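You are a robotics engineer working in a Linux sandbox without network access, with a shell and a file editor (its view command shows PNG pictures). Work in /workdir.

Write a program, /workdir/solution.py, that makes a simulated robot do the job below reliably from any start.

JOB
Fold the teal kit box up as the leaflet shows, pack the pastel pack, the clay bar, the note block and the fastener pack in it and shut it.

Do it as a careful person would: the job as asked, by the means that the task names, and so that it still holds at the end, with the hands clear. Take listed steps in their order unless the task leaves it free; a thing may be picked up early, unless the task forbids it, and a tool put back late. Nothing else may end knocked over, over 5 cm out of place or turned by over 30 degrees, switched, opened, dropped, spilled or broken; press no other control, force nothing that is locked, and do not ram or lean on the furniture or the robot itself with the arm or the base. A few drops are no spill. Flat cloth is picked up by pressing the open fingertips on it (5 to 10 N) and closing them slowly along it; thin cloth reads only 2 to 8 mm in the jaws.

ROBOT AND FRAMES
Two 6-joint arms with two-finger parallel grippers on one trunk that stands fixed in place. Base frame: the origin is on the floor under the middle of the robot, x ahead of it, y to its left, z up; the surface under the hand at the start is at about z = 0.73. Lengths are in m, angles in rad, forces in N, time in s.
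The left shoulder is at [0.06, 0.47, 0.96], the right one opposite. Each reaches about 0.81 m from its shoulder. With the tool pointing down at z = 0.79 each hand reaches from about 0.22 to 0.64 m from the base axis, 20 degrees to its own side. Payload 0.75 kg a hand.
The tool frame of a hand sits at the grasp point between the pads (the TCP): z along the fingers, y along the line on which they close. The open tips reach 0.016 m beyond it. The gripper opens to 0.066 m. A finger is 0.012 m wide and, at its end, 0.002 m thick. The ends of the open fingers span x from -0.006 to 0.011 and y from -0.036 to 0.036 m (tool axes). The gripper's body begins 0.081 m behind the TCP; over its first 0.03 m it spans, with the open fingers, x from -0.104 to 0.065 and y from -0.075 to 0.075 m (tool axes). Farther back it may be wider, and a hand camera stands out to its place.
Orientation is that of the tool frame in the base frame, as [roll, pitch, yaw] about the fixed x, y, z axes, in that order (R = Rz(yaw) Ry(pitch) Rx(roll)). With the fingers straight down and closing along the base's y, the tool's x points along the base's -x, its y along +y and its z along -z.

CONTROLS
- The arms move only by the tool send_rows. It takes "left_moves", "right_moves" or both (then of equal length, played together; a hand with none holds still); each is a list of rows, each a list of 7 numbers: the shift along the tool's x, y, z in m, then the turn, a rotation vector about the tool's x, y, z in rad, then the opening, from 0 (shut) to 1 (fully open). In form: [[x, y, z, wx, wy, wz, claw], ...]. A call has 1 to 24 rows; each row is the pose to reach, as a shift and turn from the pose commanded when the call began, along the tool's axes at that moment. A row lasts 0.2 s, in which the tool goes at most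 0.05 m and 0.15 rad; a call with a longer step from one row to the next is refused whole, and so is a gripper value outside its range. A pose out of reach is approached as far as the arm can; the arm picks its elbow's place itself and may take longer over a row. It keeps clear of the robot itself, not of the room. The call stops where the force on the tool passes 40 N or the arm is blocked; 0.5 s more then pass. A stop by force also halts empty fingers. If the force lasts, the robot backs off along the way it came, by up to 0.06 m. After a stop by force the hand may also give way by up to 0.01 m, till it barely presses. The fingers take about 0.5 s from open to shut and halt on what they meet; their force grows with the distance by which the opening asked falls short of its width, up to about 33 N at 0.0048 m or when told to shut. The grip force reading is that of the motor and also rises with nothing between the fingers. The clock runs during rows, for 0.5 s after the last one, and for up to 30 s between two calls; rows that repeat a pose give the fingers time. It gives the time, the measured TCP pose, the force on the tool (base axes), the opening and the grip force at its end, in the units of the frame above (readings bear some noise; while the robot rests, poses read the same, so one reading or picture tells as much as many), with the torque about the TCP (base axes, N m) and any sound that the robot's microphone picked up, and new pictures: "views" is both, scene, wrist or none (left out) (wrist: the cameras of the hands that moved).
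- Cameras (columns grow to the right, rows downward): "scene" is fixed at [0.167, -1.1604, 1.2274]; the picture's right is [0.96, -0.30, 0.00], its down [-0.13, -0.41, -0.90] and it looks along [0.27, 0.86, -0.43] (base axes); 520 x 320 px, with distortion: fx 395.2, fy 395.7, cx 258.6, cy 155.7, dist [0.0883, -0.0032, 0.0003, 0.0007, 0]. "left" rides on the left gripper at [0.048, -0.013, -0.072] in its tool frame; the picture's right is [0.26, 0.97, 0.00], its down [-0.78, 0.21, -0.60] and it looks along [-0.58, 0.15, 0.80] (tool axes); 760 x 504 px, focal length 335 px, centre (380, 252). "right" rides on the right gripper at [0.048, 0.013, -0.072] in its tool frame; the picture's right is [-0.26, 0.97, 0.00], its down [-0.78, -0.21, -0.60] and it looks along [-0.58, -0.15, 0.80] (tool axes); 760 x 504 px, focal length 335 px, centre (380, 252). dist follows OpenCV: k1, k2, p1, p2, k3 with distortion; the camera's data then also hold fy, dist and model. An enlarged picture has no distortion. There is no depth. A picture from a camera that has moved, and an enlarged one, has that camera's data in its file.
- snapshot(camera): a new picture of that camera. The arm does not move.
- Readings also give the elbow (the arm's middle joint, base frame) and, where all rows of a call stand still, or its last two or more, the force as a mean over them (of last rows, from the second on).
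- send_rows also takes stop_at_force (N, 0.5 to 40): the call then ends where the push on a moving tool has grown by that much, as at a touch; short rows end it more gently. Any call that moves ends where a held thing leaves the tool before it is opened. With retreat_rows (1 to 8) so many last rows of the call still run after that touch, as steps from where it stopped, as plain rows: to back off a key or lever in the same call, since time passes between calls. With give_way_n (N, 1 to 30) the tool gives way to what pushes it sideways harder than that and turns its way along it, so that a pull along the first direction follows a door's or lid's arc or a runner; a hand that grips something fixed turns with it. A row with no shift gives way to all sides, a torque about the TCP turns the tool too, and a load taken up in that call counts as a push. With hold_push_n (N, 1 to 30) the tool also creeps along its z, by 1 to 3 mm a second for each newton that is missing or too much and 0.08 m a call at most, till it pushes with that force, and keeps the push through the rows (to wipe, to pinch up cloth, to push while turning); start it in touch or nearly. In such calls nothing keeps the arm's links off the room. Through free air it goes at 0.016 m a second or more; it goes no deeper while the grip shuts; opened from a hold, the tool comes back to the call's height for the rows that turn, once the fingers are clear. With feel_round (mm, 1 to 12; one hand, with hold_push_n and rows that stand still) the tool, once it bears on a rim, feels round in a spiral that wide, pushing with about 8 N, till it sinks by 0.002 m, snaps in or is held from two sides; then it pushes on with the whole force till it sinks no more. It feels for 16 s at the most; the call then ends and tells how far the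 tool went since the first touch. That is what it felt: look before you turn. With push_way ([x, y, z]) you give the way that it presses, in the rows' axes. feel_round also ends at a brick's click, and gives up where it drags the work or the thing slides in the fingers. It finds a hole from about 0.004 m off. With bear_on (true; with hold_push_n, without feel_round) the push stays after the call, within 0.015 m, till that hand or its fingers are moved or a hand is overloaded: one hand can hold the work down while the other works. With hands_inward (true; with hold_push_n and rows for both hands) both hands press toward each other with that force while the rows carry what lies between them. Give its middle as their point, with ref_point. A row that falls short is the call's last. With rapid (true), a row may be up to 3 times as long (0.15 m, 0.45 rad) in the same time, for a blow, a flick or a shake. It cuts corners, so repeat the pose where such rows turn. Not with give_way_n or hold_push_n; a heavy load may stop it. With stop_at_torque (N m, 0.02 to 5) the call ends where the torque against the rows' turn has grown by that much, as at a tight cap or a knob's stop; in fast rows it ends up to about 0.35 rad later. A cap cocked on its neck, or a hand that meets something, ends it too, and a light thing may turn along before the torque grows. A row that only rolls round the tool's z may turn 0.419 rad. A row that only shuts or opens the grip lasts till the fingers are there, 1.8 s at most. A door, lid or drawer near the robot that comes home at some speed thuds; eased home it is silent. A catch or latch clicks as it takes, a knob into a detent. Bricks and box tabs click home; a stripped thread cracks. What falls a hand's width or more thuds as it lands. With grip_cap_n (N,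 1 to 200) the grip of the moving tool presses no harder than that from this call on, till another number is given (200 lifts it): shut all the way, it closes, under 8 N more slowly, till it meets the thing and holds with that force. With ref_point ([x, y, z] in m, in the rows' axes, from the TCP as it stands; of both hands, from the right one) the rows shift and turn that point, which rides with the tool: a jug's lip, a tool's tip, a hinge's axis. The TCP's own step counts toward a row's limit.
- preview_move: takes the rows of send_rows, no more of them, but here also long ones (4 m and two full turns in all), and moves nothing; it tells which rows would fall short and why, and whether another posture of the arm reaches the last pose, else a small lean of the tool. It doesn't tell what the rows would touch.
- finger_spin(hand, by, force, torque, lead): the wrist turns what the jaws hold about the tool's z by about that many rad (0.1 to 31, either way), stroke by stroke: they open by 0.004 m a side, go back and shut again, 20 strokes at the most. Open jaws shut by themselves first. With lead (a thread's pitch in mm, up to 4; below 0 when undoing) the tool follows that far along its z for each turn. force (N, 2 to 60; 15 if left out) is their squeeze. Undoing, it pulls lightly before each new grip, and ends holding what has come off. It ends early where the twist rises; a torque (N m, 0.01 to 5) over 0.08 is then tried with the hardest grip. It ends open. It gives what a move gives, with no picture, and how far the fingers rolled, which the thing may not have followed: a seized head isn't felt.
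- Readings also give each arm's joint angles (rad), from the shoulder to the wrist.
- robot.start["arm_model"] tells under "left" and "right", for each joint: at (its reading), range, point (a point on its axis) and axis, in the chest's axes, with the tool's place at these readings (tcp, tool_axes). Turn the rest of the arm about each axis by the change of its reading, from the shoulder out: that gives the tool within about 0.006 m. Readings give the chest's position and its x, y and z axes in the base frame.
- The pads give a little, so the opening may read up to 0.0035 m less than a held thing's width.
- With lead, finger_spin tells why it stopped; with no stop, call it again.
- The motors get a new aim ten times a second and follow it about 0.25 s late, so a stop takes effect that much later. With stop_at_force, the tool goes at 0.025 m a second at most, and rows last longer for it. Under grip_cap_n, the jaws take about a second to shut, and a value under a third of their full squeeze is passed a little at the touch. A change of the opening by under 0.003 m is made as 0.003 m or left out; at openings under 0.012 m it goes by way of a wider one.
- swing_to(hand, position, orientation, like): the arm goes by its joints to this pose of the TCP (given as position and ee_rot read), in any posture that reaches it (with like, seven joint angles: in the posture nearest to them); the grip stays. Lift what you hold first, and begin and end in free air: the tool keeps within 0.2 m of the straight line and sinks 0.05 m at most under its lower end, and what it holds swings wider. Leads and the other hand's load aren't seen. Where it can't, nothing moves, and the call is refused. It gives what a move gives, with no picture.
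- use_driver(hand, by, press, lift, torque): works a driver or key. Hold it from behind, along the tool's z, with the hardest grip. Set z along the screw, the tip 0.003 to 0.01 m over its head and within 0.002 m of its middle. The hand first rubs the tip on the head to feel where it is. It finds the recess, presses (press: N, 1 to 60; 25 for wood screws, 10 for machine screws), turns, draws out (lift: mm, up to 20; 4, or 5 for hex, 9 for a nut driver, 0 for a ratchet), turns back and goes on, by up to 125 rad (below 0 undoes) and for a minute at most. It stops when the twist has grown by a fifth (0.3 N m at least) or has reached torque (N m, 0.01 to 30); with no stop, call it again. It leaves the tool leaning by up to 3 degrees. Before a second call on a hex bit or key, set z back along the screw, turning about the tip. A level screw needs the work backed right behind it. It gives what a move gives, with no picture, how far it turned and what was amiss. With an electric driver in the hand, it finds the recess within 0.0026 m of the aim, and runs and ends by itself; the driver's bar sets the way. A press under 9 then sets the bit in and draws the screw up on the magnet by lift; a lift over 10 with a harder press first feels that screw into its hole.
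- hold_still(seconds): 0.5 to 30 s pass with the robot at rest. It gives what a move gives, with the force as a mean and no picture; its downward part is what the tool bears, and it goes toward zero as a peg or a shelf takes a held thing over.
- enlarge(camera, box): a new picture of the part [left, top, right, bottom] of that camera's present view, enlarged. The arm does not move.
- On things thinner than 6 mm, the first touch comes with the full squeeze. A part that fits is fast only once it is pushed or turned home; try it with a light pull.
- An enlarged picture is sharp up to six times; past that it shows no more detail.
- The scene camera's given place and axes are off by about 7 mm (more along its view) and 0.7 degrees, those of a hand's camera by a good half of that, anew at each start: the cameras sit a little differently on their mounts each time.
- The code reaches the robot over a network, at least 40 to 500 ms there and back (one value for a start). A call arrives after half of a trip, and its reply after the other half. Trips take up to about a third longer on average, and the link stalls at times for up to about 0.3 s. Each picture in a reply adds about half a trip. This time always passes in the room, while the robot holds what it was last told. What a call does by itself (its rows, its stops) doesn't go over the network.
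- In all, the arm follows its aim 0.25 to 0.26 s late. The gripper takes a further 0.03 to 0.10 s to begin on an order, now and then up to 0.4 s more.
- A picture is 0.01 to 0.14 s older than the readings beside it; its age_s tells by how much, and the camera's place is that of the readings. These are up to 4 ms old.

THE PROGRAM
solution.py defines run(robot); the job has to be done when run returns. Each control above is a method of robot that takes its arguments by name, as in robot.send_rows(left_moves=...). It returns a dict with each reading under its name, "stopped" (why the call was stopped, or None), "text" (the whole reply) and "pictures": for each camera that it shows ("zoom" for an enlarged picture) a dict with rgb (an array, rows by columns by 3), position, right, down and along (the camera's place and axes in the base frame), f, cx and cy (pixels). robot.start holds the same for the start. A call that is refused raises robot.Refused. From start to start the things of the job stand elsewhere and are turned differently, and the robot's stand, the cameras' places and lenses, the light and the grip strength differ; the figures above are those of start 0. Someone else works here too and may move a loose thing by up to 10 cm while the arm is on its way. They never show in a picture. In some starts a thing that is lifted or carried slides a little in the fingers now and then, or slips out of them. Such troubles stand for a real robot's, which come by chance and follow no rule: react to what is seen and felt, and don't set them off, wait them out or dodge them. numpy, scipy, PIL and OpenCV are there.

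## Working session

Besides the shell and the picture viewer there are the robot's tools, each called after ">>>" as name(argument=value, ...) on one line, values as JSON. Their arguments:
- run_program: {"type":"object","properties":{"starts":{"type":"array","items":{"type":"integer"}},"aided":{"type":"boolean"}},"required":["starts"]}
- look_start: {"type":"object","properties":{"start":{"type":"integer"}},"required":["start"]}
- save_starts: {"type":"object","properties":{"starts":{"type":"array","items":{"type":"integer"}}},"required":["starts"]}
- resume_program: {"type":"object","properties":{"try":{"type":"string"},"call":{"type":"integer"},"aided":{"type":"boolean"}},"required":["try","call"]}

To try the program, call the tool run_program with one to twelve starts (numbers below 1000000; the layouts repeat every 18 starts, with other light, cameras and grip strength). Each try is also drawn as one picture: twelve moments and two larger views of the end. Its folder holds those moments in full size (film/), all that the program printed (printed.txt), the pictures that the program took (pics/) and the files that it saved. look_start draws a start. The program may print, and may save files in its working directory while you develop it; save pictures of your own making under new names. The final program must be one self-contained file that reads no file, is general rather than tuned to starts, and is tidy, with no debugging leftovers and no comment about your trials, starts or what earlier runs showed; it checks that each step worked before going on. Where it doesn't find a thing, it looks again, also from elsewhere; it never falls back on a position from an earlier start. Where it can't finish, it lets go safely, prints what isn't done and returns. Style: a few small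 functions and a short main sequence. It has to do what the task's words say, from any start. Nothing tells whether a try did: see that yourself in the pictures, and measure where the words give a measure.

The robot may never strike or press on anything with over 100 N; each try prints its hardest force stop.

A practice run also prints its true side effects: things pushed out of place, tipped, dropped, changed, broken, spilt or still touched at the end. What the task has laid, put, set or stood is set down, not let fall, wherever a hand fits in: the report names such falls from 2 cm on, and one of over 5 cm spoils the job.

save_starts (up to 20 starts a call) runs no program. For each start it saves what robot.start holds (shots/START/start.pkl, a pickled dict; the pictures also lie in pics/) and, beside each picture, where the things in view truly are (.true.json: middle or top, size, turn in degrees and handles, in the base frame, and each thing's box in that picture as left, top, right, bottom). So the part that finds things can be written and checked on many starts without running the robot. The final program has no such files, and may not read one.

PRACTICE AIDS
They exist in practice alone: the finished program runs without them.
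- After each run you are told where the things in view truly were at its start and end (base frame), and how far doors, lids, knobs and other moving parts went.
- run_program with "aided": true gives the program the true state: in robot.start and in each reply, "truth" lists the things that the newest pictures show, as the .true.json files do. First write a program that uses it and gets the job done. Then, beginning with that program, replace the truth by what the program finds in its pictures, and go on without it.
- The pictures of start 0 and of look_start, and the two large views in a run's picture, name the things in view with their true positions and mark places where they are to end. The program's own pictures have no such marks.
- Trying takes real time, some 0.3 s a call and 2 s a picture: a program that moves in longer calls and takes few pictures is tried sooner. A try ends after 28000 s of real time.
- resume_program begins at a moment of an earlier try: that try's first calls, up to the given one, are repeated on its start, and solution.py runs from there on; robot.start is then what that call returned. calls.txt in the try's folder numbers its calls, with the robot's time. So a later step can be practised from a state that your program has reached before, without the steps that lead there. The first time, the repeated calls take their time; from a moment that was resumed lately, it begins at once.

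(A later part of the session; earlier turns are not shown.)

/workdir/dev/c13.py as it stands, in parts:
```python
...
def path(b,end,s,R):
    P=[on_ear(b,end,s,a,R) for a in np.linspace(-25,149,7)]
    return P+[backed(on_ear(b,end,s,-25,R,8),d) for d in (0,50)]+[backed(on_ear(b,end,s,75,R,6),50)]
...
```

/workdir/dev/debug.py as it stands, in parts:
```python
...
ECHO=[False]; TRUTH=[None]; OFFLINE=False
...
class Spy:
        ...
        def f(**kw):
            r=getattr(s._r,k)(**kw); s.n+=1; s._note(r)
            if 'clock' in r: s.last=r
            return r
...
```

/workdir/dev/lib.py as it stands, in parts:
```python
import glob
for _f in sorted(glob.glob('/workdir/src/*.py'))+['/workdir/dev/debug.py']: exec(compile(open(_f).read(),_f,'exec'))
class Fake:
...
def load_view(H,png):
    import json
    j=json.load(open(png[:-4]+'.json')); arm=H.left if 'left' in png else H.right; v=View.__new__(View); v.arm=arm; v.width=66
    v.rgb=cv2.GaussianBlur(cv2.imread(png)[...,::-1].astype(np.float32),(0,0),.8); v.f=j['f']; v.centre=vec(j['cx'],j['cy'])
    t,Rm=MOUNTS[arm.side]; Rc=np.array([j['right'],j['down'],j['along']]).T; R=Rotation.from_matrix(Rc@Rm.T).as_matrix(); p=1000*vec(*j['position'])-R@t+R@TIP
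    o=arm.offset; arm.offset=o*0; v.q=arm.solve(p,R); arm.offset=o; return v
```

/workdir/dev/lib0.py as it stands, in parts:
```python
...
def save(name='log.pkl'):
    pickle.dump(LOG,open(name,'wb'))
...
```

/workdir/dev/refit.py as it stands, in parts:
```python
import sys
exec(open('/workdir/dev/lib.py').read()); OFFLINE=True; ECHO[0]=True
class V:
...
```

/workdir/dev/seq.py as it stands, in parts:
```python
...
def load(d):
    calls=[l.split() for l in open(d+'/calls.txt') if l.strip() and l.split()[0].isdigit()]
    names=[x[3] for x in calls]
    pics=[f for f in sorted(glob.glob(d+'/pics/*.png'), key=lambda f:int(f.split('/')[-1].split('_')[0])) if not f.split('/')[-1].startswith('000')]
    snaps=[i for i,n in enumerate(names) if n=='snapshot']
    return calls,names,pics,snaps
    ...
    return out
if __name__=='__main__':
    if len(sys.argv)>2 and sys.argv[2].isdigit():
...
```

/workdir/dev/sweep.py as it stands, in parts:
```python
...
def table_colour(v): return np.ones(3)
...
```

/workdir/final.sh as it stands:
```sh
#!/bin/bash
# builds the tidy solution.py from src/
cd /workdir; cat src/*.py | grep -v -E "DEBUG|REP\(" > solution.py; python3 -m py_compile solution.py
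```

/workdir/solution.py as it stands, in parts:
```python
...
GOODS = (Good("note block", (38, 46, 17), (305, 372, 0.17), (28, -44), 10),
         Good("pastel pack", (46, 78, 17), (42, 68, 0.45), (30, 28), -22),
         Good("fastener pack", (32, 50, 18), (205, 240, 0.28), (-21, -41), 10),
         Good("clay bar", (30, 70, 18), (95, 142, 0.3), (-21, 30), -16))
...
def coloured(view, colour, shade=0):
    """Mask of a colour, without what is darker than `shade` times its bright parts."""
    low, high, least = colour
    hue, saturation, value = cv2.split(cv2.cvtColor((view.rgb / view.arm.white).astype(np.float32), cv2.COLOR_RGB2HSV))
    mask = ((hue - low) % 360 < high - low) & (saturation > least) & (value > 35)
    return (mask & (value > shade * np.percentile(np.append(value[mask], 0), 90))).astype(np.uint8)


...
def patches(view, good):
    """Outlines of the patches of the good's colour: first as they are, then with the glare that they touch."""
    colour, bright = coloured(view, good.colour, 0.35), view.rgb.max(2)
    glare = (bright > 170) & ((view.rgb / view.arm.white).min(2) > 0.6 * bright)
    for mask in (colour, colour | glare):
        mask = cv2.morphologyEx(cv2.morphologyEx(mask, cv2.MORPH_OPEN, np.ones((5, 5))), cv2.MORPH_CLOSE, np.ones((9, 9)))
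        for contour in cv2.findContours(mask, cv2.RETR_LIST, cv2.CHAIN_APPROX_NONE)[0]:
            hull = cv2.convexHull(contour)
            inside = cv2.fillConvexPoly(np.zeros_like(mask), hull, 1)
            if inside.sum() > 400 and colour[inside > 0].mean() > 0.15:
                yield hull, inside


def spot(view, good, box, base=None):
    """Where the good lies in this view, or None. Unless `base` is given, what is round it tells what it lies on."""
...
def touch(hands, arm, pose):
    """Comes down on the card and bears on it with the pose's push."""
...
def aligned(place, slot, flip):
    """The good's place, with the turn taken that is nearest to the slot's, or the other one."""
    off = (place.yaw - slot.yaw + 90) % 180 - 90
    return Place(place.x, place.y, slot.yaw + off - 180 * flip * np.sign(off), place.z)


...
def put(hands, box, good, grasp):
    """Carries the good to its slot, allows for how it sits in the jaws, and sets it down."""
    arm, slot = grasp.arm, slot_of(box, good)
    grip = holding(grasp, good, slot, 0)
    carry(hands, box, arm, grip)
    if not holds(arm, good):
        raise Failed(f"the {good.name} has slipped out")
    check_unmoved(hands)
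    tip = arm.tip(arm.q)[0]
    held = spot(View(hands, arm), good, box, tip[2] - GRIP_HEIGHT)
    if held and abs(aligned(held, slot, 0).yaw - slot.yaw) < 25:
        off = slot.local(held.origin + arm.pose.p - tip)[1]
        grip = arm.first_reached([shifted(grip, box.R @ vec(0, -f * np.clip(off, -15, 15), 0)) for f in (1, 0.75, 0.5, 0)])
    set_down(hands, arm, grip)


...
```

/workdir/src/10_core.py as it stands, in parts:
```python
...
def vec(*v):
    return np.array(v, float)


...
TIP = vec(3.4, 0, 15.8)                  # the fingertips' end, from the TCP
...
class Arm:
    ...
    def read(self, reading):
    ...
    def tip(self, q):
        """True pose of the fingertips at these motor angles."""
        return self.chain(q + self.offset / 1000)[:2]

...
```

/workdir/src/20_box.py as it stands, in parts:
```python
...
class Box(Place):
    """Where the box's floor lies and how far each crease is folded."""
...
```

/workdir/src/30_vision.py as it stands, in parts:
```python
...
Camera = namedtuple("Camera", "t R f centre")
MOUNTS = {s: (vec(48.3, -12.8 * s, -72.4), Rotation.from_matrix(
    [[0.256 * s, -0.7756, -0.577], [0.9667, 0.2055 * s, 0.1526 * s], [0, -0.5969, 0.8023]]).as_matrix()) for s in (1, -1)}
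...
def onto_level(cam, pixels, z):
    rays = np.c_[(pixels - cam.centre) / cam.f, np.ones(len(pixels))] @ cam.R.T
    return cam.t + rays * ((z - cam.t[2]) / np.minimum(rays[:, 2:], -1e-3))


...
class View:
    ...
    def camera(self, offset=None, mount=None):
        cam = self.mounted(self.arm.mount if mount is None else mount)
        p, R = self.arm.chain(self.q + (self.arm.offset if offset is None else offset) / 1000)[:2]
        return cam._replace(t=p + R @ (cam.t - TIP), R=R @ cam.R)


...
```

View /workdir/m.png

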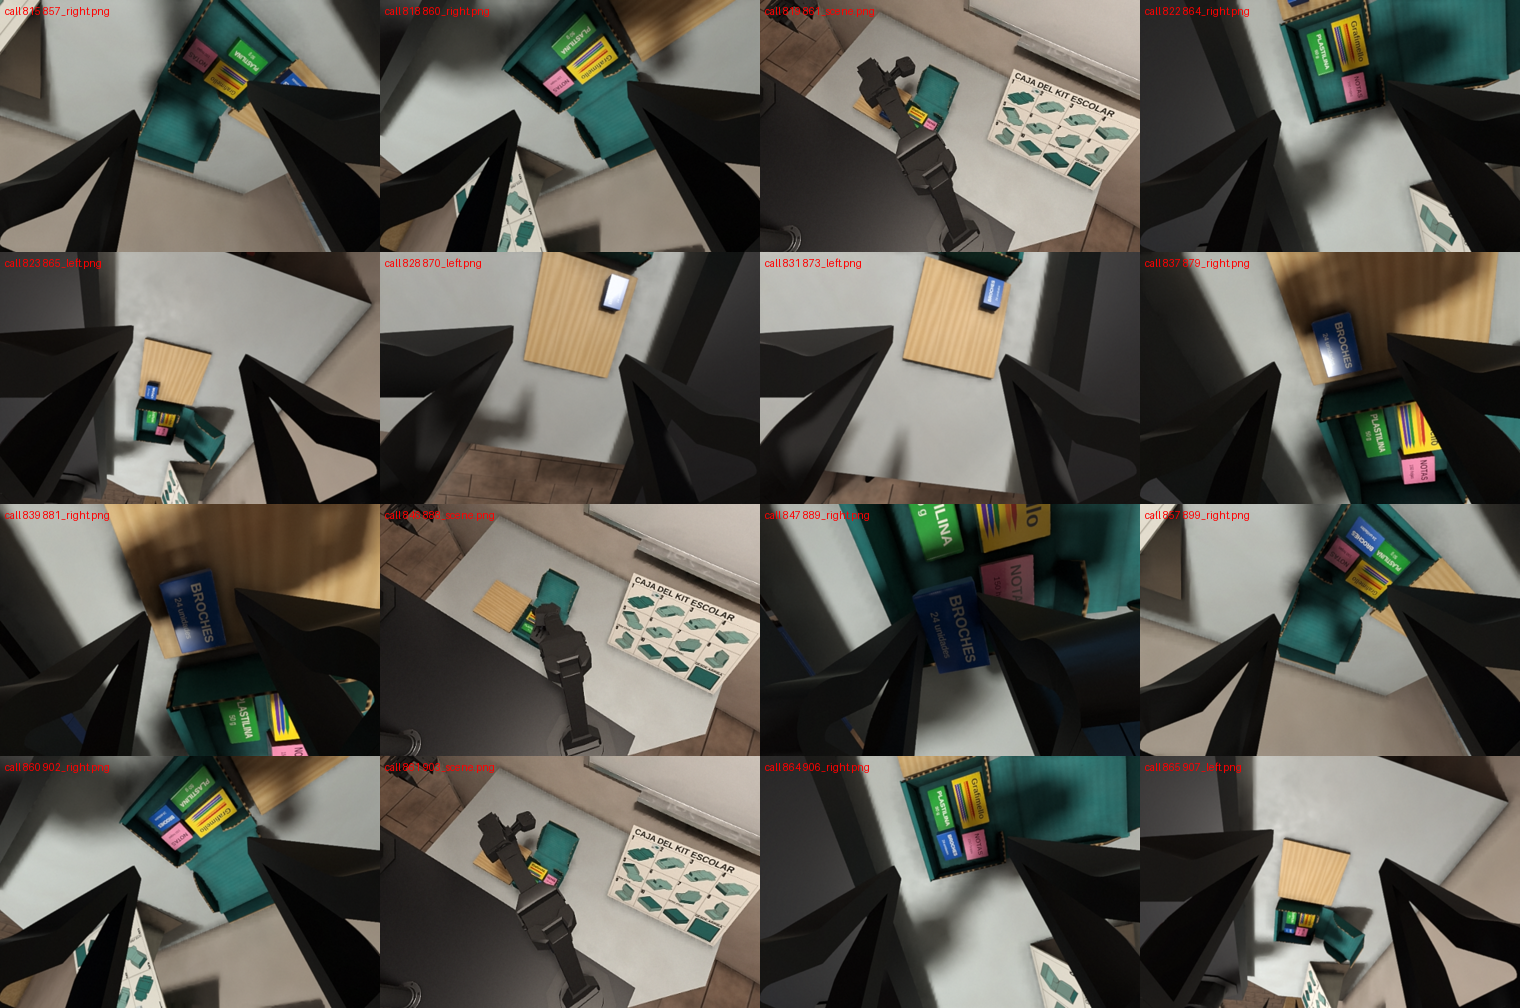

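```bash
cd /workdir && cat > /tmp/held.py <<'E'
import sys, json, types; sys.path.insert(0,'/workdir/dev'); import seq
exec(open('/workdir/dev/lib.py').read()); OFFLINE=True; ECHO[0]=True
from PIL import Image
def view(f,side):
    j=json.load(open(f[:-3]+'json')); Rc=np.array([j['right'],j['down'],j['along']]).T; u,_,vt=np.linalg.svd(Rc); Rc=u@vt
    v=types.SimpleNamespace(); v.rgb=cv2.GaussianBlur(np.array(Image.open(f).convert('RGB')).astype(np.float32),(0,0),.8)
    cam=Camera(1000*vec(*j['position']),Rc,j['f'],vec(j['cx'],j['cy'])); v.camera=lambda:cam
    t,Rm=MOUNTS[side]; R=Rc@Rm.T; v.tip=cam.t-R@t+R@TIP; v.arm=types.SimpleNamespace(white=np.ones(3),name='x'); return v
if __name__=='__main__':
    v=view('runs/083_start3006/pics/889_right.png',-1); g=GOODS[3]; print(v.tip)
    out=[v.rgb.astype(np.uint8)]
    for hull,inside in patches(v,g):
        pts=onto_level(v.camera(),hull[:,0]+.5,v.tip[2]-7+16); print(cv2.minAreaRect(pts[:,:2].astype(np.float32))); cv2.polylines(out[0],[hull],True,(255,0,0))
    m=coloured(v,g.colour,.35); out.append(np.dstack([m*255]*3))
    print(v.rgb[250,380],v.rgb[200,360],v.rgb[300,400])
    cv2.imwrite('m.png',np.hstack(out)[...,::-1])
E
python3 /tmp/held.py
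```

```text
[ 315.  -139.   792.1]
((441.549072265625, -273.4015808105469), (38.38008117675781, 58.560707092285156), 19.07642364501953)
((402.72967529296875, -174.1091766357422), (49.28685760498047, 11.524639129638672), 7.783721923828125)
((319.0016174316406, -166.03067016601562), (33.50393295288086, 28.84202766418457), 5.197486877441406)
((222.51055908203125, -155.95346069335938), (3.9364612102508545, 34.412662506103516), 5.677085876464844)
((314.29937744140625, -136.95260620117188), (32.89745330810547, 19.39179229736328), 7.683681011199951)
((441.549072265625, -273.4015808105469), (38.38008117675781, 58.560707092285156), 19.07642364501953)
((402.72967529296875, -174.1091766357422), (49.28685760498047, 11.524639129638672), 7.783721923828125)
((319.0016174316406, -166.03067016601562), (33.50393295288086, 28.84202766418457), 5.197486877441406)
((222.51055908203125, -155.95346069335938), (3.9364612102508545, 34.412662506103516), 5.677085876464844)
((314.29937744140625, -136.95260620117188), (32.89745330810547, 19.39179229736328), 7.683681011199951)
[ 2.9 14.9 35.1] [ 3.6 15.9 36.2] [ 8.8 19.3 41.2]
```

View /workdir/m.png

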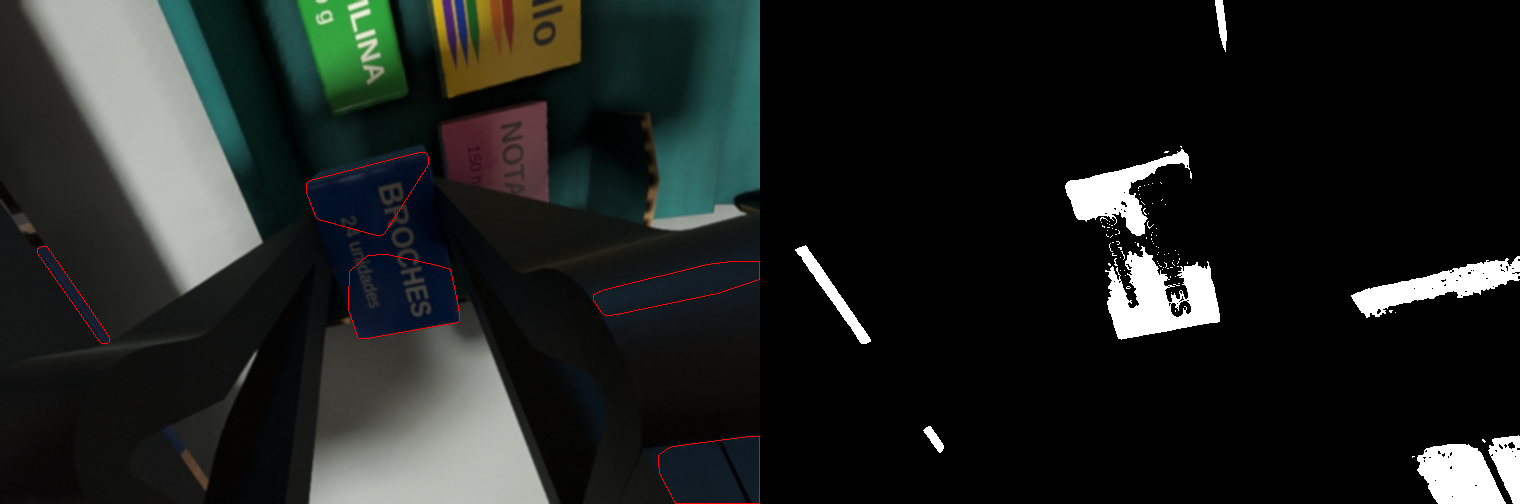

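```bash
cd /workdir && cat > /tmp/spots.py <<'E'
import os; os.environ['OMP_NUM_THREADS']='1'
exec(open('/tmp/held.py').read().split("if __name__")[0]); ECHO[0]=False; cv2.setNumThreads(1)
old_coloured,old_patches=coloured,patches
def new_coloured(view, colour, shade=0):
    low, high, least = colour
    hue, saturation, value = cv2.split(cv2.cvtColor((view.rgb / view.arm.white).astype(np.float32), cv2.COLOR_RGB2HSV))
    mask = ((hue - low) % 360 < high - low) & (saturation > least) & (saturation * value > 20)
    return (mask & (value > shade * np.percentile(np.append(value[mask], 0), 90))).astype(np.uint8)
def new_patches(view,good):
    for hull,inside in old_patches(view,good):
        if not (inside[-1].any() or inside[:,[0,-1]].any()): yield hull,inside
def DEBUG_SPOT(*a): pass
def one(a):
    global coloured,patches
    f,held,white=a; v=view(f,1 if f.endswith('left.png') else -1); v.arm.white=white; out=[]
    for g in GOODS:
        r=[]
        for coloured,patches in ((old_coloured,old_patches),(new_coloured,new_patches)):
            p=spot(v,g,Box(330,-105,0),v.tip[2]-7 if held else None); r.append(p and (round(p.x),round(p.y)))
        out.append(r)
    return f,held,v.tip.round(),out
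jobs=[]
for d in sorted(glob.glob('runs/08[123]_start*')):
    calls,names,pics,snaps=seq.load(d); H=[i for i,n in enumerate(names) if n=='hold_still']
    if len(H)<10: continue
    white={}
    for side,nm in ((1,'left'),(-1,'right')):
        white[nm]=table_colour([view(p,side) for p in pics[:15] if p.endswith(nm+'.png')])
    for j,p in enumerate(pics):
        if snaps[j]>H[-2] and not p.endswith('scene.png'):
            held=pics[j-1].endswith('scene.png') and names[snaps[j]-1]=='snapshot' and names[snaps[j]-2]=='send_rows'
            jobs.append((p,held,white[p.split('_')[-1][:-4]]))
from multiprocessing import Pool
with Pool(2) as P: res=P.map(one,jobs,8)
pickle.dump(res,open('/tmp/spots.pkl','wb')); print(len(res))
E
time python3 /tmp/spots.py && python3 - <<'E'
import pickle, numpy as np, collections
res=pickle.load(open('/tmp/spots.pkl','rb')); C=collections.Counter()
for f,held,tip,out in res:
    for g,(a,b) in zip('PCNF',out):
        k='same' if a and b and np.hypot(*np.subtract(a,b))<2.5 else 'none' if not a and not b else 'lost' if not b else 'gained' if not a else 'shifted'
        C[g,k]+=1
        if k in('lost','gained','shifted') and (held or tip[2]<830): print(f[5:],'held' if held else '',tip,g,a,b)
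print(sorted(C.items()))
print('held seen old/new',sum(any(a and np.hypot(a[0]-t[0],a[1]-t[1])<40 for a,b in o) for f,h,t,o in res if h),sum(any(b and np.hypot(b[0]-t[0],b[1]-t[1])<40 for a,b in o) for f,h,t,o in res if h),sum(h for f,h,t,o in res))
E
```

```text
1611
081_start117/pics/787_right.png  [431.   9. 766.] F (323, 47) None
081_start121/pics/777_right.png held [ 356. -134.  793.] F (245, -198) None
082_start114/pics/795_left.png  [392. 149. 775.] F (271, 57) None
082_start122/pics/802_left.png held [ 357. -100.  795.] F (338, -12) None
082_start2009/pics/721_left.png  [388.  93. 810.] C (296, 184) (290, 189)
083_start3006/pics/889_right.png held [ 315. -139.  792.] F (441, -273) (317, -153)
083_start3007/pics/862_right.png  [401.  51. 809.] F None (345, -35)
083_start3007/pics/952_right.png held [ 355. -180.  796.] F (245, -265) None
083_start3010/pics/768_left.png  [472. 175. 780.] F (382, 58) None
083_start3016/pics/799_right.png  [417.  27. 764.] F None (316, 34)
083_start3016/pics/807_right.png held [ 357. -143.  791.] F (251, -211) None
[(('C', 'none'), 1001), (('C', 'same'), 609), (('C', 'shifted'), 1), (('F', 'gained'), 3), (('F', 'lost'), 11), (('F', 'none'), 930), (('F', 'same'), 664), (('F', 'shifted'), 3), (('N', 'gained'), 7), (('N', 'lost'), 17), (('N', 'none'), 904), (('N', 'same'), 682), (('N', 'shifted'), 1), (('P', 'lost'), 6), (('P', 'none'), 965), (('P', 'same'), 640)]
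held seen old/new 97 98 140
real	7m34.507s
user	13m46.298s
sys	0m56.363s
```

```bash
cd /workdir && python3 - <<'E'
import pickle, numpy as np, collections
from PIL import Image, ImageDraw
res=pickle.load(open('/tmp/spots.pkl','rb')); L=[]
for f,held,tip,out in res:
    for g,(a,b) in zip('PCNF',out):
        if a and not b and not (held or tip[2]<830): L.append((f,g,a))
print(len(L),[(g,a) for f,g,a in L])
C=collections.Counter()
for f,h,t,o in res:
    if h:
        s=[g for g,(a,b) in zip('PCNF',o) if b and np.hypot(b[0]-t[0],b[1]-t[1])<40]
        C[f.split('_')[-1][0],''.join(s) or ('miss back' if t[0]>335 else 'miss front')]+=1
print(sorted(C.items()))
M=Image.new('RGB',(6*280,2*186))
for i,(f,g,a) in enumerate(L[::2][:12]):
    im=Image.open(f).convert('RGB').resize((280,186)); ImageDraw.Draw(im).text((5,170),f"{f[9:]} {g} {a}",fill=(255,0,0)); M.paste(im,((i%6)*280,(i//6)*186))
M.save('m.png')
E
```

```text
27 [('N', (472, 391)), ('N', (370, -156)), ('N', (371, -156)), ('N', (368, -161)), ('N', (202, -22)), ('F', (321, 27)), ('N', (374, -161)), ('P', (450, 119)), ('F', (326, 61)), ('F', (326, 60)), ('N', (323, -169)), ('N', (322, -168)), ('P', (438, 121)), ('P', (437, 120)), ('F', (345, 83)), ('P', (438, 126)), ('P', (438, 127)), ('P', (438, 127)), ('N', (377, -92)), ('N', (341, -194)), ('N', (350, -105)), ('N', (368, -146)), ('N', (368, -149)), ('N', (368, -149)), ('N', (450, 10)), ('N', (334, -164)), ('N', (365, -162))]
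[(('l', 'C'), 11), (('l', 'F'), 32), (('l', 'N'), 19), (('l', 'P'), 19), (('l', 'miss back'), 17), (('l', 'miss front'), 24), (('r', 'F'), 3), (('r', 'N'), 14), (('r', 'miss back'), 1)]
```

View /workdir/m.png

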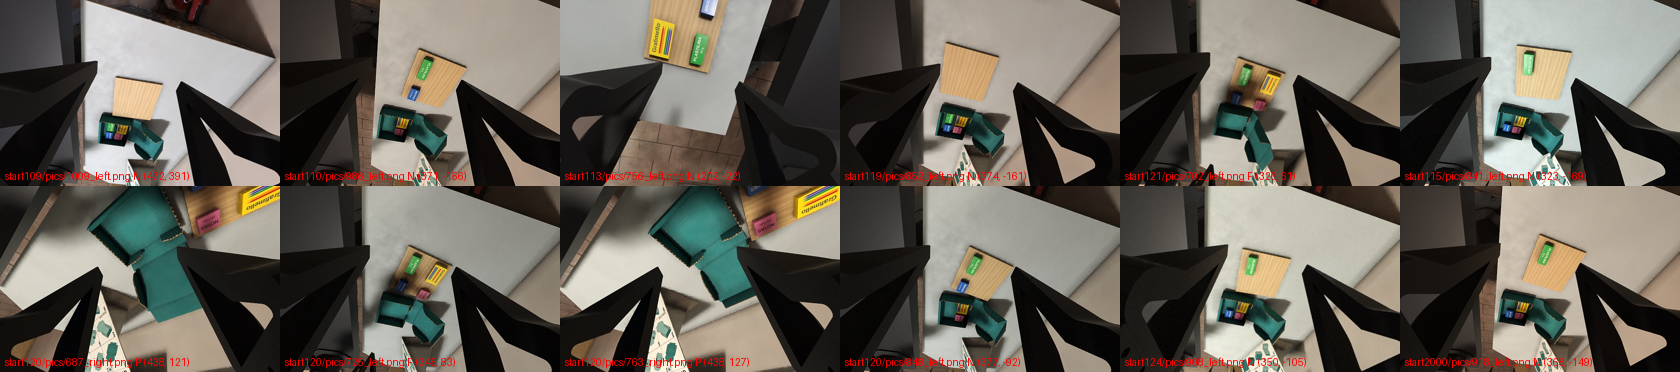

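```bash
cd /workdir && python3 - <<'E'
import glob
def sub(old,new):
    hits=[f for f in glob.glob('src/*.py') if old in open(f).read()]
    assert len(hits)==1,(old,hits)
    s=open(hits[0]).read(); assert s.count(old)==1; open(hits[0],'w').write(s.replace(old,new))
sub("(saturation > least) & (value > 35)","(saturation > least) & (saturation * value > 20)")
sub('''    """Outlines of the patches of the good's colour: first as they are, then with the glare that they touch."""''',
    '''    """Outlines of the patches of the good's colour, then of those with the glare that they touch; not of the fingers' roots."""''')
sub("            if inside.sum() > 400 and colour[inside > 0].mean() > 0.15:\n",
    "            if inside.sum() > 400 and colour[inside > 0].mean() > 0.15 and not (inside[-1].any() or inside[:, [0, -1]].any()):\n")
sub("    if held and abs(aligned(held, slot, 0).yaw - slot.yaw) < 25:\n",
    "    if held and abs(aligned(held, slot, 0).yaw - slot.yaw) < 25 and np.linalg.norm((held.origin - slot.origin)[:2]) < 30:\n")
E
./final.sh && diff old/solution_083.py solution.py; cp solution.py old/solution_085.py
```

```text
436a437,438
> # The corners of the robot's deck, which hides whatever lies beneath it.
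> DECK = np.array([(x, y, z) for x in (-100, 185) for y in (-600, 600) for z in (778, 842)], float)
552c554
<     mask, found = draw(cam, shape, box.solids()), []
---
>     mask, found = draw(cam, shape, box.solids() + [DECK]), []
690a693
>         cam = cam._replace(f=cam.f * scale, centre=cam.centre * scale)
692c695
<         maps.append((cam._replace(f=cam.f * scale, centre=cam.centre * scale), card.astype(float) - ground))
---
>         maps.append((cam, card.astype(float) - ground * (1 - draw(cam, card.shape, [DECK]))))
806c809
<     mask = ((hue - low) % 360 < high - low) & (saturation > least) & (value > 35)
---
>     mask = ((hue - low) % 360 < high - low) & (saturation > least) & (saturation * value > 20)
822c825
<     """Outlines of the patches of the good's colour: first as they are, then with the glare that they touch."""
---
>     """Outlines of the patches of the good's colour, then of those with the glare that they touch; not of the fingers' roots."""
830c833
<             if inside.sum() > 400 and colour[inside > 0].mean() > 0.15:
---
>             if inside.sum() > 400 and colour[inside > 0].mean() > 0.15 and not (inside[-1].any() or inside[:, [0, -1]].any()):
1477c1480
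<     if held and abs(aligned(held, slot, 0).yaw - slot.yaw) < 25:
---
>     if held and abs(aligned(held, slot, 0).yaw - slot.yaw) < 25 and np.linalg.norm((held.origin - slot.origin)[:2]) < 30:
```

>>> run_program(starts=[4008,4009,4010,4011,4012,4013,4014,4015,4016,4017,4018,4019], aided=false)

```text
start 4008: the program ran to its end; ended at 1602 s after 914 calls; force stops 0; side effects: none; picture: runs/085_start4008/film.png
truly, at the start (base frame, m): teal kit box middle [0.322, -0.169, 0.731], turned -90.0 degrees; pastel pack middle [0.442, 0.137, 0.747], turned -101.0 degrees; teal kit box inside top [0.323, -0.169, 0.733], turned -90.0 degrees; clay bar middle [0.354, 0.154, 0.748], turned -101.0 degrees; note block middle [0.423, 0.036, 0.747], turned -101.0 degrees; fastener pack middle [0.334, 0.053, 0.748], turned -101.0 degrees; teal kit box left side middle [0.322, -0.066, 0.731], turned to 0.0 degrees (shut 90.0, open 0.0); teal kit box left back ear middle [0.409, -0.066, 0.731], turned to 0.0 degrees (shut 90.0, open 0.0); teal kit box back wall middle [0.41, -0.169, 0.731], turned to -0.0 degrees (shut 90.0, open 0.0); teal kit box left front ear middle [0.231, -0.066, 0.731], turned to -0.0 degrees (shut 90.0, open 0.0); teal kit box front wall middle [0.233, -0.169, 0.731], turned to -0.0 degrees (shut 90.0, open 0.0); teal kit box wall top middle [0.208, -0.169, 0.731], turned to -0.0 degrees (shut 90.0, open 0.0); teal kit box inner wall middle [0.184, -0.169, 0.731], turned to -0.0 degrees (shut 90.0, open 0.0); teal kit box left lid wing middle [0.496, -0.076, 0.731], turned to 0.0 degrees (shut 90.0, open 0.0); teal kit box right side middle [0.321, -0.272, 0.731], turned to 0.0 degrees (shut 90.0, open 0.0); teal kit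 box lid middle [0.493, -0.169, 0.731], turned to -0.0 degrees (shut 90.0, open 0.0)
truly, at the end (base frame, m): teal kit box middle [0.324, -0.102, 0.731], turned -89.0 degrees; pastel pack middle [0.355, -0.073, 0.741], turned -88.0 degrees; teal kit box inside top [0.325, -0.102, 0.733], turned -89.0 degrees; clay bar middle [0.303, -0.069, 0.742], turned -89.0 degrees; note block middle [0.353, -0.147, 0.741], turned -94.0 degrees; fastener pack middle [0.305, -0.145, 0.742], turned -89.0 degrees; teal kit box right lid wing middle [0.33, -0.179, 0.757], turned to 91.5 degrees (shut 90.0, open 0.0); teal kit box right side middle [0.325, -0.183, 0.753], turned to 91.1 degrees (shut 90.0, open 0.0); teal kit box right back ear middle [0.388, -0.158, 0.752], turned to 89.4 degrees (shut 90.0, open 0.0); school goods board middle [0.389, 0.102, 0.734], turned -101.0 degrees; kit box leaflet middle [0.542, -0.528, 0.863], turned -77.0 degrees; teal kit box wall top middle [0.26, -0.103, 0.775], turned to 90.4 degrees (shut 90.0, open 0.0); teal kit box lid middle [0.331, -0.102, 0.773], turned to 94.3 degrees (shut 90.0, open 0.0); teal kit box lid flap middle [0.269, -0.103, 0.754], turned to 85.2 degrees (shut 90.0, open 0.0); teal kit box inner wall middle [0.264, -0.103, 0.753], turned to 88.7 degrees (shut 90.0, open 0.0); teal kit box front wall middle [0.257, -0.103, 0.753], turned to 89.3 degrees (shut 90.0, open 0.0)
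truly, parts that move: teal kit box left side turns from 90 (shut) to 0 (open) degrees: 0 at the start, 0 to 146.6 on the way, 89.6 at the end; teal kit box left back ear turns from 90 (shut) to 0 (open) degrees: 0 at the start, -27.9 to 154.6 on the way, 89.3 at the end; teal kit box back wall turns from 90 (shut) to 0 (open) degrees: -0 at the start, -2.3 to 90.6 on the way, 87.2 at the end; teal kit box left front ear turns from 90 (shut) to 0 (open) degrees: -0 at the start, -27.9 to 148.8 on the way, 89.5 at the end; teal kit box front wall turns from 90 (shut) to 0 (open) degrees: -0 at the start, -0.1 to 90.7 on the way, 89.3 at the end; teal kit box wall top turns from 90 (shut) to 0 (open) degrees: -0 at the start, -0 to 93.8 on the way, 90.4 at the end; teal kit box inner wall turns from 90 (shut) to 0 (open) degrees: -0 at the start, -0 to 111.1 on the way, 88.7 at the end; teal kit box left lid wing turns from 90 (shut) to 0 (open) degrees: 0 at the start, -0.6 to 153.9 on the way, 90.5 at the end

start 4009: the program ran to its end; ended at 1588 s after 920 calls; force stops 0; side effects: none; picture: runs/085_start4009/film.png
truly, at the start (base frame, m): teal kit box middle [0.329, -0.161, 0.731], turned -94.0 degrees; pastel pack middle [0.428, 0.137, 0.747], turned -94.0 degrees; teal kit box inside top [0.331, -0.161, 0.733], turned -94.0 degrees; clay bar middle [0.338, 0.144, 0.748], turned -94.0 degrees; note block middle [0.42, 0.035, 0.747], turned -94.0 degrees; fastener pack middle [0.331, 0.042, 0.748], turned -94.0 degrees; teal kit box left side middle [0.337, -0.058, 0.731], turned to 0.0 degrees (shut 90.0, open 0.0); teal kit box front wall middle [0.241, -0.155, 0.731], turned to -0.0 degrees (shut 90.0, open 0.0); teal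 kit box back wall middle [0.417, -0.168, 0.731], turned to -0.0 degrees (shut 90.0, open 0.0); teal kit box wall top middle [0.216, -0.153, 0.731], turned to -0.0 degrees (shut 90.0, open 0.0); teal kit box left front ear middle [0.247, -0.052, 0.731], turned to -0.0 degrees (shut 90.0, open 0.0); teal kit box left back ear middle [0.424, -0.065, 0.731], turned to 0.0 degrees (shut 90.0, open 0.0); teal kit box right side middle [0.322, -0.264, 0.731], turned to 0.0 degrees (shut 90.0, open 0.0); teal kit box inner wall middle [0.192, -0.151, 0.731], turned to -0.0 degrees (shut 90.0, open 0.0); teal kit box right front ear middle [0.232, -0.257, 0.731], turned to -0.0 degrees (shut 90.0, open 0.0); teal kit box right back ear middle [0.409, -0.27, 0.731], turned to 0.0 degrees (shut 90.0, open 0.0)
truly, at the end (base frame, m): teal kit box middle [0.324, -0.104, 0.731], turned -91.0 degrees; pastel pack middle [0.357, -0.074, 0.741], turned -91.0 degrees; teal kit box inside top [0.326, -0.104, 0.733], turned -91.0 degrees; clay bar middle [0.299, -0.072, 0.742], turned -88.0 degrees; note block middle [0.353, -0.151, 0.741], turned -97.0 degrees; fastener pack middle [0.306, -0.146, 0.742], turned -91.0 degrees; teal kit box right lid wing middle [0.328, -0.181, 0.757], turned to 91.6 degrees (shut 90.0, open 0.0); teal kit box right side middle [0.324, -0.185, 0.753], turned to 90.0 degrees (shut 90.0, open 0.0); teal kit box right back ear middle [0.387, -0.162, 0.753], turned to 89.3 degrees (shut 90.0, open 0.0); school goods board middle [0.381, 0.098, 0.734], turned -95.0 degrees; teal kit box wall top middle [0.261, -0.103, 0.775], turned to 89.0 degrees (shut 90.0, open 0.0); teal kit box lid middle [0.332, -0.104, 0.773], turned to 94.4 degrees (shut 90.0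, open 0.0); teal kit box lid flap middle [0.269, -0.103, 0.754], turned to 85.2 degrees (shut 90.0, open 0.0); teal kit box inner wall middle [0.265, -0.103, 0.753], turned to 90.0 degrees (shut 90.0, open 0.0); teal kit box front wall middle [0.258, -0.103, 0.753], turned to 89.3 degrees (shut 90.0, open 0.0); teal kit box back wall middle [0.392, -0.105, 0.753], turned to 87.2 degrees (shut 90.0, open 0.0)
truly, parts that move: teal kit box left side turns from 90 (shut) to 0 (open) degrees: 0 at the start, 0 to 147.2 on the way, 89.4 at the end; teal kit box front wall turns from 90 (shut) to 0 (open) degrees: -0 at the start, -0.1 to 90.7 on the way, 89.3 at the end; teal kit box back wall turns from 90 (shut) to 0 (open) degrees: -0 at the start, -2.2 to 90.6 on the way, 87.2 at the end; teal kit box wall top turns from 90 (shut) to 0 (open) degrees: -0 at the start, -0 to 92 on the way, 89 at the end; teal kit box left front ear turns from 90 (shut) to 0 (open) degrees: -0 at the start, -31.1 to 149.4 on the way, 89.5 at the end; teal kit box left back ear turns from 90 (shut) to 0 (open) degrees: 0 at the start, -31 to 157.2 on the way, 89.3 at the end; teal kit box right side turns from 90 (shut) to 0 (open) degrees: 0 at the start, 0 to 145 on the way, 90 at the end; teal kit box inner wall turns from 90 (shut) to 0 (open) degrees: -0 at the start, -0 to 112 on the way, 90 at the end

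start 4010: the program ran to its end; ended at 1945 s after 949 calls; force stops 0; side effects: none; picture: runs/085_start4010/film.png
truly, at the start (base frame, m): teal kit box middle [0.368, -0.143, 0.731], turned -101.0 degrees; pastel pack middle [0.42, 0.154, 0.747], turned -93.0 degrees; teal kit box inside top [0.369, -0.144, 0.733], turned -101.0 degrees; clay bar middle [0.33, 0.158, 0.748], turned -93.0 degrees; note block middle [0.415, 0.051, 0.747], turned -93.0 degrees; fastener pack middle [0.325, 0.055, 0.748], turned -93.0 degrees; school goods board middle [0.373, 0.111, 0.734], turned -93.0 degrees; teal kit box right side middle [0.348, -0.245, 0.731], turned to 0.0 degrees (shut 90.0, open 0.0); teal kit box back wall middle [0.454, -0.16, 0.731], turned to -0.0 degrees (shut 90.0, open 0.0); teal kit box right back ear middle [0.434, -0.261, 0.731], turned to 0.0 degrees (shut 90.0, open 0.0); teal kit box front wall middle [0.281, -0.126, 0.731], turned to -0.0 degrees (shut 90.0, open 0.0); teal kit box right front ear middle [0.259, -0.227, 0.731], turned to -0.0 degrees (shut 90.0, open 0.0); teal kit box wall top middle [0.256, -0.122, 0.731], turned to -0.0 degrees (shut 90.0, open 0.0); teal kit box left side middle [0.387, -0.042, 0.731], turned to 0.0 degrees (shut 90.0, open 0.0); teal kit box inner wall middle [0.232, -0.117, 0.731], turned to 0.0 degrees (shut 90.0, open 0.0); teal kit box left back ear middle [0.473, -0.059, 0.731], turned to 0.0 degrees (shut 90.0, open 0.0)
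truly, at the end (base frame, m): teal kit box middle [0.32, -0.111, 0.731], turned -92.0 degrees; pastel pack middle [0.353, -0.084, 0.741], turned -91.0 degrees; teal kit box inside top [0.322, -0.111, 0.733], turned -92.0 degrees; clay bar middle [0.299, -0.079, 0.742], turned -93.0 degrees; note block middle [0.349, -0.155, 0.741], turned -92.0 degrees; fastener pack middle [0.299, -0.151, 0.742], turned -92.0 degrees; teal kit box right lid wing middle [0.322, -0.188, 0.758], turned to 92.0 degrees (shut 90.0, open 0.0); teal kit box right side middle [0.318, -0.192, 0.753], turned to 90.6 degrees (shut 90.0, open 0.0); school goods board middle [0.373, 0.111, 0.734], turned -93.0 degrees; teal kit box right back ear middle [0.382, -0.17, 0.753], turned to 89.4 degrees (shut 90.0, open 0.0); teal kit box wall top middle [0.257, -0.109, 0.775], turned to 88.0 degrees (shut 90.0, open 0.0); teal kit box lid middle [0.327, -0.111, 0.774], turned to 93.1 degrees (shut 90.0, open 0.0); teal kit box lid flap middle [0.265, -0.109, 0.756], turned to 86.5 degrees (shut 90.0, open 0.0); teal kit box inner wall middle [0.261, -0.109, 0.754], turned to 91.1 degrees (shut 90.0, open 0.0); teal kit box front wall middle [0.254, -0.109, 0.753], turned to 89.3 degrees (shut 90.0, open 0.0); teal kit box back wall middle [0.388, -0.113, 0.753], turned to 87.5 degrees (shut 90.0, open 0.0)
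truly, parts that move: teal kit box right side turns from 90 (shut) to 0 (open) degrees: 0 at the start, -0.1 to 148.5 on the way, 90.6 at the end; teal kit box back wall turns from 90 (shut) to 0 (open) degrees: -0 at the start, -1.4 to 90.6 on the way, 87.5 at the end; teal kit box right back ear turns from 90 (shut) to 0 (open) degrees: 0 at the start, -36.6 to 149.3 on the way, 89.4 at the end; teal kit box front wall turns from 90 (shut) to 0 (open) degrees: -0 at the start, -0.1 to 90.7 on the way, 89.3 at the end; teal kit box right front ear turns from 90 (shut) to 0 (open) degrees: -0 at the start, -36.6 to 148.5 on the way, 89.6 at the end; teal kit box wall top turns from 90 (shut) to 0 (open) degrees: -0 at the start, -0 to 92.1 on the way, 88 at the end; teal kit box left side turns from 90 (shut) to 0 (open) degrees: 0 at the start, 0 to 147 on the way, 89.6 at the end; teal kit box inner wall turns from 90 (shut) to 0 (open) degrees: 0 at the start, 0 to 110.4 on the way, 91.1 at the end

start 4011: the program ran to its end; ended at 1865 s after 900 calls; force stops 0; side effects: none; picture: runs/085_start4011/film.png
truly, at the start (base frame, m): teal kit box middle [0.271, -0.201, 0.731], turned -75.0 degrees; pastel pack middle [0.383, 0.142, 0.747], turned -91.0 degrees; teal kit box inside top [0.273, -0.2, 0.733], turned -75.0 degrees; clay bar middle [0.293, 0.143, 0.748], turned -91.0 degrees; note block middle [0.382, 0.039, 0.747], turned -91.0 degrees; fastener pack middle [0.292, 0.041, 0.748], turned -91.0 degrees; teal kit box back wall middle [0.356, -0.178, 0.731], turned to -0.0 degrees (shut 90.0, open 0.0); school goods board middle [0.337, 0.098, 0.734], turned -91.0 degrees; teal kit box left back ear middle [0.329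, -0.079, 0.731], turned to 0.0 degrees (shut 90.0, open 0.0); teal kit box left side middle [0.244, -0.101, 0.731], turned to 0.0 degrees (shut 90.0, open 0.0); teal kit box lid middle [0.436, -0.156, 0.731], turned to -0.0 degrees (shut 90.0, open 0.0); teal kit box right back ear middle [0.382, -0.277, 0.731], turned to 0.0 degrees (shut 90.0, open 0.0); teal kit box left lid wing middle [0.415, -0.066, 0.731], turned to 0.0 degrees (shut 90.0, open 0.0); teal kit box right side middle [0.298, -0.3, 0.731], turned to 0.0 degrees (shut 90.0, open 0.0); teal kit box front wall middle [0.186, -0.224, 0.731], turned to -0.0 degrees (shut 90.0, open 0.0); teal kit box right lid wing middle [0.463, -0.245, 0.731], turned to 0.0 degrees (shut 90.0, open 0.0)
truly, at the end (base frame, m): teal kit box middle [0.331, -0.108, 0.731], turned -92.0 degrees; pastel pack middle [0.363, -0.082, 0.741], turned -91.0 degrees; teal kit box inside top [0.333, -0.108, 0.733], turned -92.0 degrees; clay bar middle [0.311, -0.079, 0.742], turned -92.0 degrees; note block middle [0.356, -0.151, 0.741], turned -92.0 degrees; fastener pack middle [0.309, -0.149, 0.742], turned -92.0 degrees; teal kit box right lid wing middle [0.333, -0.184, 0.758], turned to 91.6 degrees (shut 90.0, open 0.0); teal kit box right side middle [0.328, -0.189, 0.753], turned to 90.0 degrees (shut 90.0, open 0.0); kit box leaflet middle [0.475, -0.572, 0.863], turned -94.0 degrees; school goods board middle [0.337, 0.098, 0.734], turned -91.0 degrees; teal kit box right back ear middle [0.392, -0.167, 0.753], turned to 89.3 degrees (shut 90.0, open 0.0); teal kit box lid middle [0.338, -0.108, 0.774], turned to 93.6 degrees (shut 90.0, open 0.0); teal kit box wall top middle [0.267, -0.106, 0.775], turned to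 87.0 degrees (shut 90.0, open 0.0); teal kit box lid flap middle [0.276, -0.106, 0.756], turned to 85.9 degrees (shut 90.0, open 0.0); teal kit box inner wall middle [0.271, -0.106, 0.754], turned to 92.1 degrees (shut 90.0, open 0.0); teal kit box front wall middle [0.264, -0.105, 0.753], turned to 89.3 degrees (shut 90.0, open 0.0)
truly, parts that move: teal kit box back wall turns from 90 (shut) to 0 (open) degrees: -0 at the start, -3.8 to 90.6 on the way, 87.1 at the end; teal kit box left back ear turns from 90 (shut) to 0 (open) degrees: 0 at the start, -59.9 to 155.4 on the way, 89.5 at the end; teal kit box left side turns from 90 (shut) to 0 (open) degrees: 0 at the start, 0 to 154.8 on the way, 89.5 at the end; teal kit box lid turns from 90 (shut) to 0 (open) degrees: -0 at the start, -0.1 to 93.6 on the way, 93.6 at the end; teal kit box right back ear turns from 90 (shut) to 0 (open) degrees: 0 at the start, -40.7 to 149.3 on the way, 89.3 at the end; teal kit box left lid wing turns from 90 (shut) to 0 (open) degrees: 0 at the start, -0.4 to 153.7 on the way, 90.9 at the end; teal kit box right side turns from 90 (shut) to 0 (open) degrees: 0 at the start, 0 to 149.4 on the way, 90 at the end; teal kit box front wall turns from 90 (shut) to 0 (open) degrees: -0 at the start, -0.1 to 90.7 on the way, 89.3 at the end

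start 4012: the program ran to its end; ended at 1751 s after 931 calls; force stops 0; side effects: none; picture: runs/085_start4012/film.png
truly, at the start (base frame, m): teal kit box middle [0.337, -0.158, 0.731], turned -87.0 degrees; pastel pack middle [0.433, 0.143, 0.747], turned -88.0 degrees; teal kit box inside top [0.338, -0.158, 0.733], turned -87.0 degrees; clay bar middle [0.343, 0.14, 0.748], turned -88.0 degrees; note block middle [0.436, 0.04, 0.747], turned -88.0 degrees; fastener pack middle [0.347, 0.037, 0.748], turned -88.0 degrees; teal kit box back wall middle [0.425, -0.153, 0.731], turned to -0.0 degrees (shut 90.0, open 0.0); teal kit box left back ear middle [0.418, -0.05, 0.731], turned to 0.0 degrees (shut 90.0, open 0.0); teal kit box left side middle [0.331, -0.055, 0.731], turned to 0.0 degrees (shut 90.0, open 0.0); teal kit box lid middle [0.508, -0.148, 0.731], turned to -0.0 degrees (shut 90.0, open 0.0); teal kit box right back ear middle [0.43, -0.255, 0.731], turned to 0.0 degrees (shut 90.0, open 0.0); teal kit box right side middle [0.343, -0.261, 0.731], turned to 0.0 degrees (shut 90.0, open 0.0); teal kit box front wall middle [0.249, -0.163, 0.731], turned to -0.0 degrees (shut 90.0, open 0.0); teal kit box left lid wing middle [0.505, -0.055, 0.731], turned to 0.0 degrees (shut 90.0, open 0.0); school goods board middle [0.389, 0.096, 0.734], turned -88.0 degrees; teal kit box right lid wing middle [0.516, -0.241, 0.731], turned to 0.0 degrees (shut 90.0, open 0.0)
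truly, at the end (base frame, m): teal kit box middle [0.326, -0.102, 0.731], turned -94.0 degrees; pastel pack middle [0.359, -0.075, 0.741], turned -93.0 degrees; teal kit box inside top [0.328, -0.102, 0.733], turned -94.0 degrees; clay bar middle [0.306, -0.071, 0.742], turned -95.0 degrees; note block middle [0.353, -0.149, 0.741], turned -94.0 degrees; fastener pack middle [0.304, -0.14, 0.742], turned -94.0 degrees; teal kit box right side middle [0.321, -0.182, 0.753], turned to 91.5 degrees (shut 90.0, open 0.0); teal kit box right lid wing middle [0.326, -0.178, 0.756], turned to 91.9 degrees (shut 90.0, open 0.0); teal kit box right back ear middle [0.386, -0.162, 0.752], turned to 89.4 degrees (shut 90.0, open 0.0); school goods board middle [0.389, 0.096, 0.734], turned -88.0 degrees; teal kit box lid middle [0.333, -0.102, 0.772], turned to 94.8 degrees (shut 90.0, open 0.0); teal kit box wall top middle [0.263, -0.097, 0.775], turned to 89.6 degrees (shut 90.0, open 0.0); teal kit box lid flap middle [0.271, -0.098, 0.753], turned to 84.7 degrees (shut 90.0, open 0.0); teal kit box inner wall middle [0.267, -0.098, 0.753], turned to 89.4 degrees (shut 90.0, open 0.0); teal kit box front wall middle [0.259, -0.097, 0.753], turned to 89.3 degrees (shut 90.0, open 0.0); teal kit box back wall middle [0.394, -0.106, 0.753], turned to 87.2 degrees (shut 90.0, open 0.0)
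truly, parts that move: teal kit box back wall turns from 90 (shut) to 0 (open) degrees: -0 at the start, -2.2 to 90.6 on the way, 87.2 at the end; teal kit box left back ear turns from 90 (shut) to 0 (open) degrees: 0 at the start, -30.6 to 157.9 on the way, 89.4 at the end; teal kit box left side turns from 90 (shut) to 0 (open) degrees: 0 at the start, 0 to 147.1 on the way, 90.1 at the end; teal kit box lid turns from 90 (shut) to 0 (open) degrees: -0 at the start, -0.3 to 94.8 on the way, 94.8 at the end; teal kit box right back ear turns from 90 (shut) to 0 (open) degrees: 0 at the start, -54.1 to 148.9 on the way, 89.4 at the end; teal kit box right side turns from 90 (shut) to 0 (open) degrees: 0 at the start, 0 to 153.1 on the way, 91.5 at the end; teal kit box front wall turns from 90 (shut) to 0 (open) degrees: -0 at the start, -0.1 to 90.7 on the way, 89.3 at the end; teal kit box left lid wing turns from 90 (shut) to 0 (open) degrees: 0 at the start, -0.3 to 153.9 on the way, 90 at the end

start 4013: the program ran to its end; ended at 1856 s after 950 calls; force stops 0; side effects: none; picture: runs/085_start4013/film.png
truly, at the start (base frame, m): teal kit box middle [0.332, -0.077, 0.731], turned -102.0 degrees; pastel pack middle [0.405, 0.179, 0.747], turned -103.0 degrees; teal kit box inside top [0.334, -0.078, 0.733], turned -102.0 degrees; clay bar middle [0.318, 0.2, 0.748], turned -103.0 degrees; note block middle [0.381, 0.079, 0.747], turned -103.0 degrees; fastener pack middle [0.294, 0.1, 0.748], turned -103.0 degrees; teal kit box right side middle [0.31, -0.178, 0.731], turned to 0.0 degrees (shut 90.0, open 0.0); teal kit box back wall middle [0.419, -0.096, 0.731], turned to -0.0 degrees (shut 90.0, open 0.0); teal kit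 box right back ear middle [0.396, -0.196, 0.731], turned to 0.0 degrees (shut 90.0, open 0.0); teal kit box front wall middle [0.246, -0.058, 0.731], turned to -0.0 degrees (shut 90.0, open 0.0); teal kit box right front ear middle [0.222, -0.159, 0.731], turned to -0.0 degrees (shut 90.0, open 0.0); teal kit box wall top middle [0.222, -0.053, 0.731], turned to -0.0 degrees (shut 90.0, open 0.0); teal kit box left side middle [0.354, 0.024, 0.731], turned to 0.0 degrees (shut 90.0, open 0.0); teal kit box inner wall middle [0.198, -0.048, 0.731], turned to 0.0 degrees (shut 90.0, open 0.0); teal kit box left back ear middle [0.44, 0.005, 0.731], turned to 0.0 degrees (shut 90.0, open 0.0); school goods board middle [0.351, 0.146, 0.734], turned -103.0 degrees
truly, at the end (base frame, m): teal kit box middle [0.322, -0.103, 0.731], turned -91.0 degrees; pastel pack middle [0.357, -0.074, 0.741], turned -91.0 degrees; teal kit box inside top [0.324, -0.103, 0.733], turned -91.0 degrees; clay bar middle [0.3, -0.075, 0.742], turned -90.0 degrees; note block middle [0.353, -0.148, 0.741], turned -91.0 degrees; fastener pack middle [0.302, -0.149, 0.742], turned -91.0 degrees; kit box leaflet middle [0.498, -0.495, 0.863], turned -79.0 degrees; school goods board middle [0.351, 0.146, 0.734], turned -103.0 degrees; teal kit box right side middle [0.321, -0.184, 0.753], turned to 91.4 degrees (shut 90.0, open 0.0); teal kit box right lid wing middle [0.326, -0.18, 0.756], turned to 91.8 degrees (shut 90.0, open 0.0); teal kit box right back ear middle [0.385, -0.161, 0.752], turned to 89.4 degrees (shut 90.0, open 0.0); teal kit box wall top middle [0.259, -0.103, 0.775], turned to 90.3 degrees (shut 90.0, open 0.0); teal kit box lid middle [0.329, -0.103, 0.772], turned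 to 94.9 degrees (shut 90.0, open 0.0); teal kit box inner wall middle [0.263, -0.103, 0.753], turned to 88.7 degrees (shut 90.0, open 0.0); teal kit box lid flap middle [0.267, -0.103, 0.753], turned to 84.7 degrees (shut 90.0, open 0.0); teal kit box front wall middle [0.256, -0.103, 0.753], turned to 89.3 degrees (shut 90.0, open 0.0)
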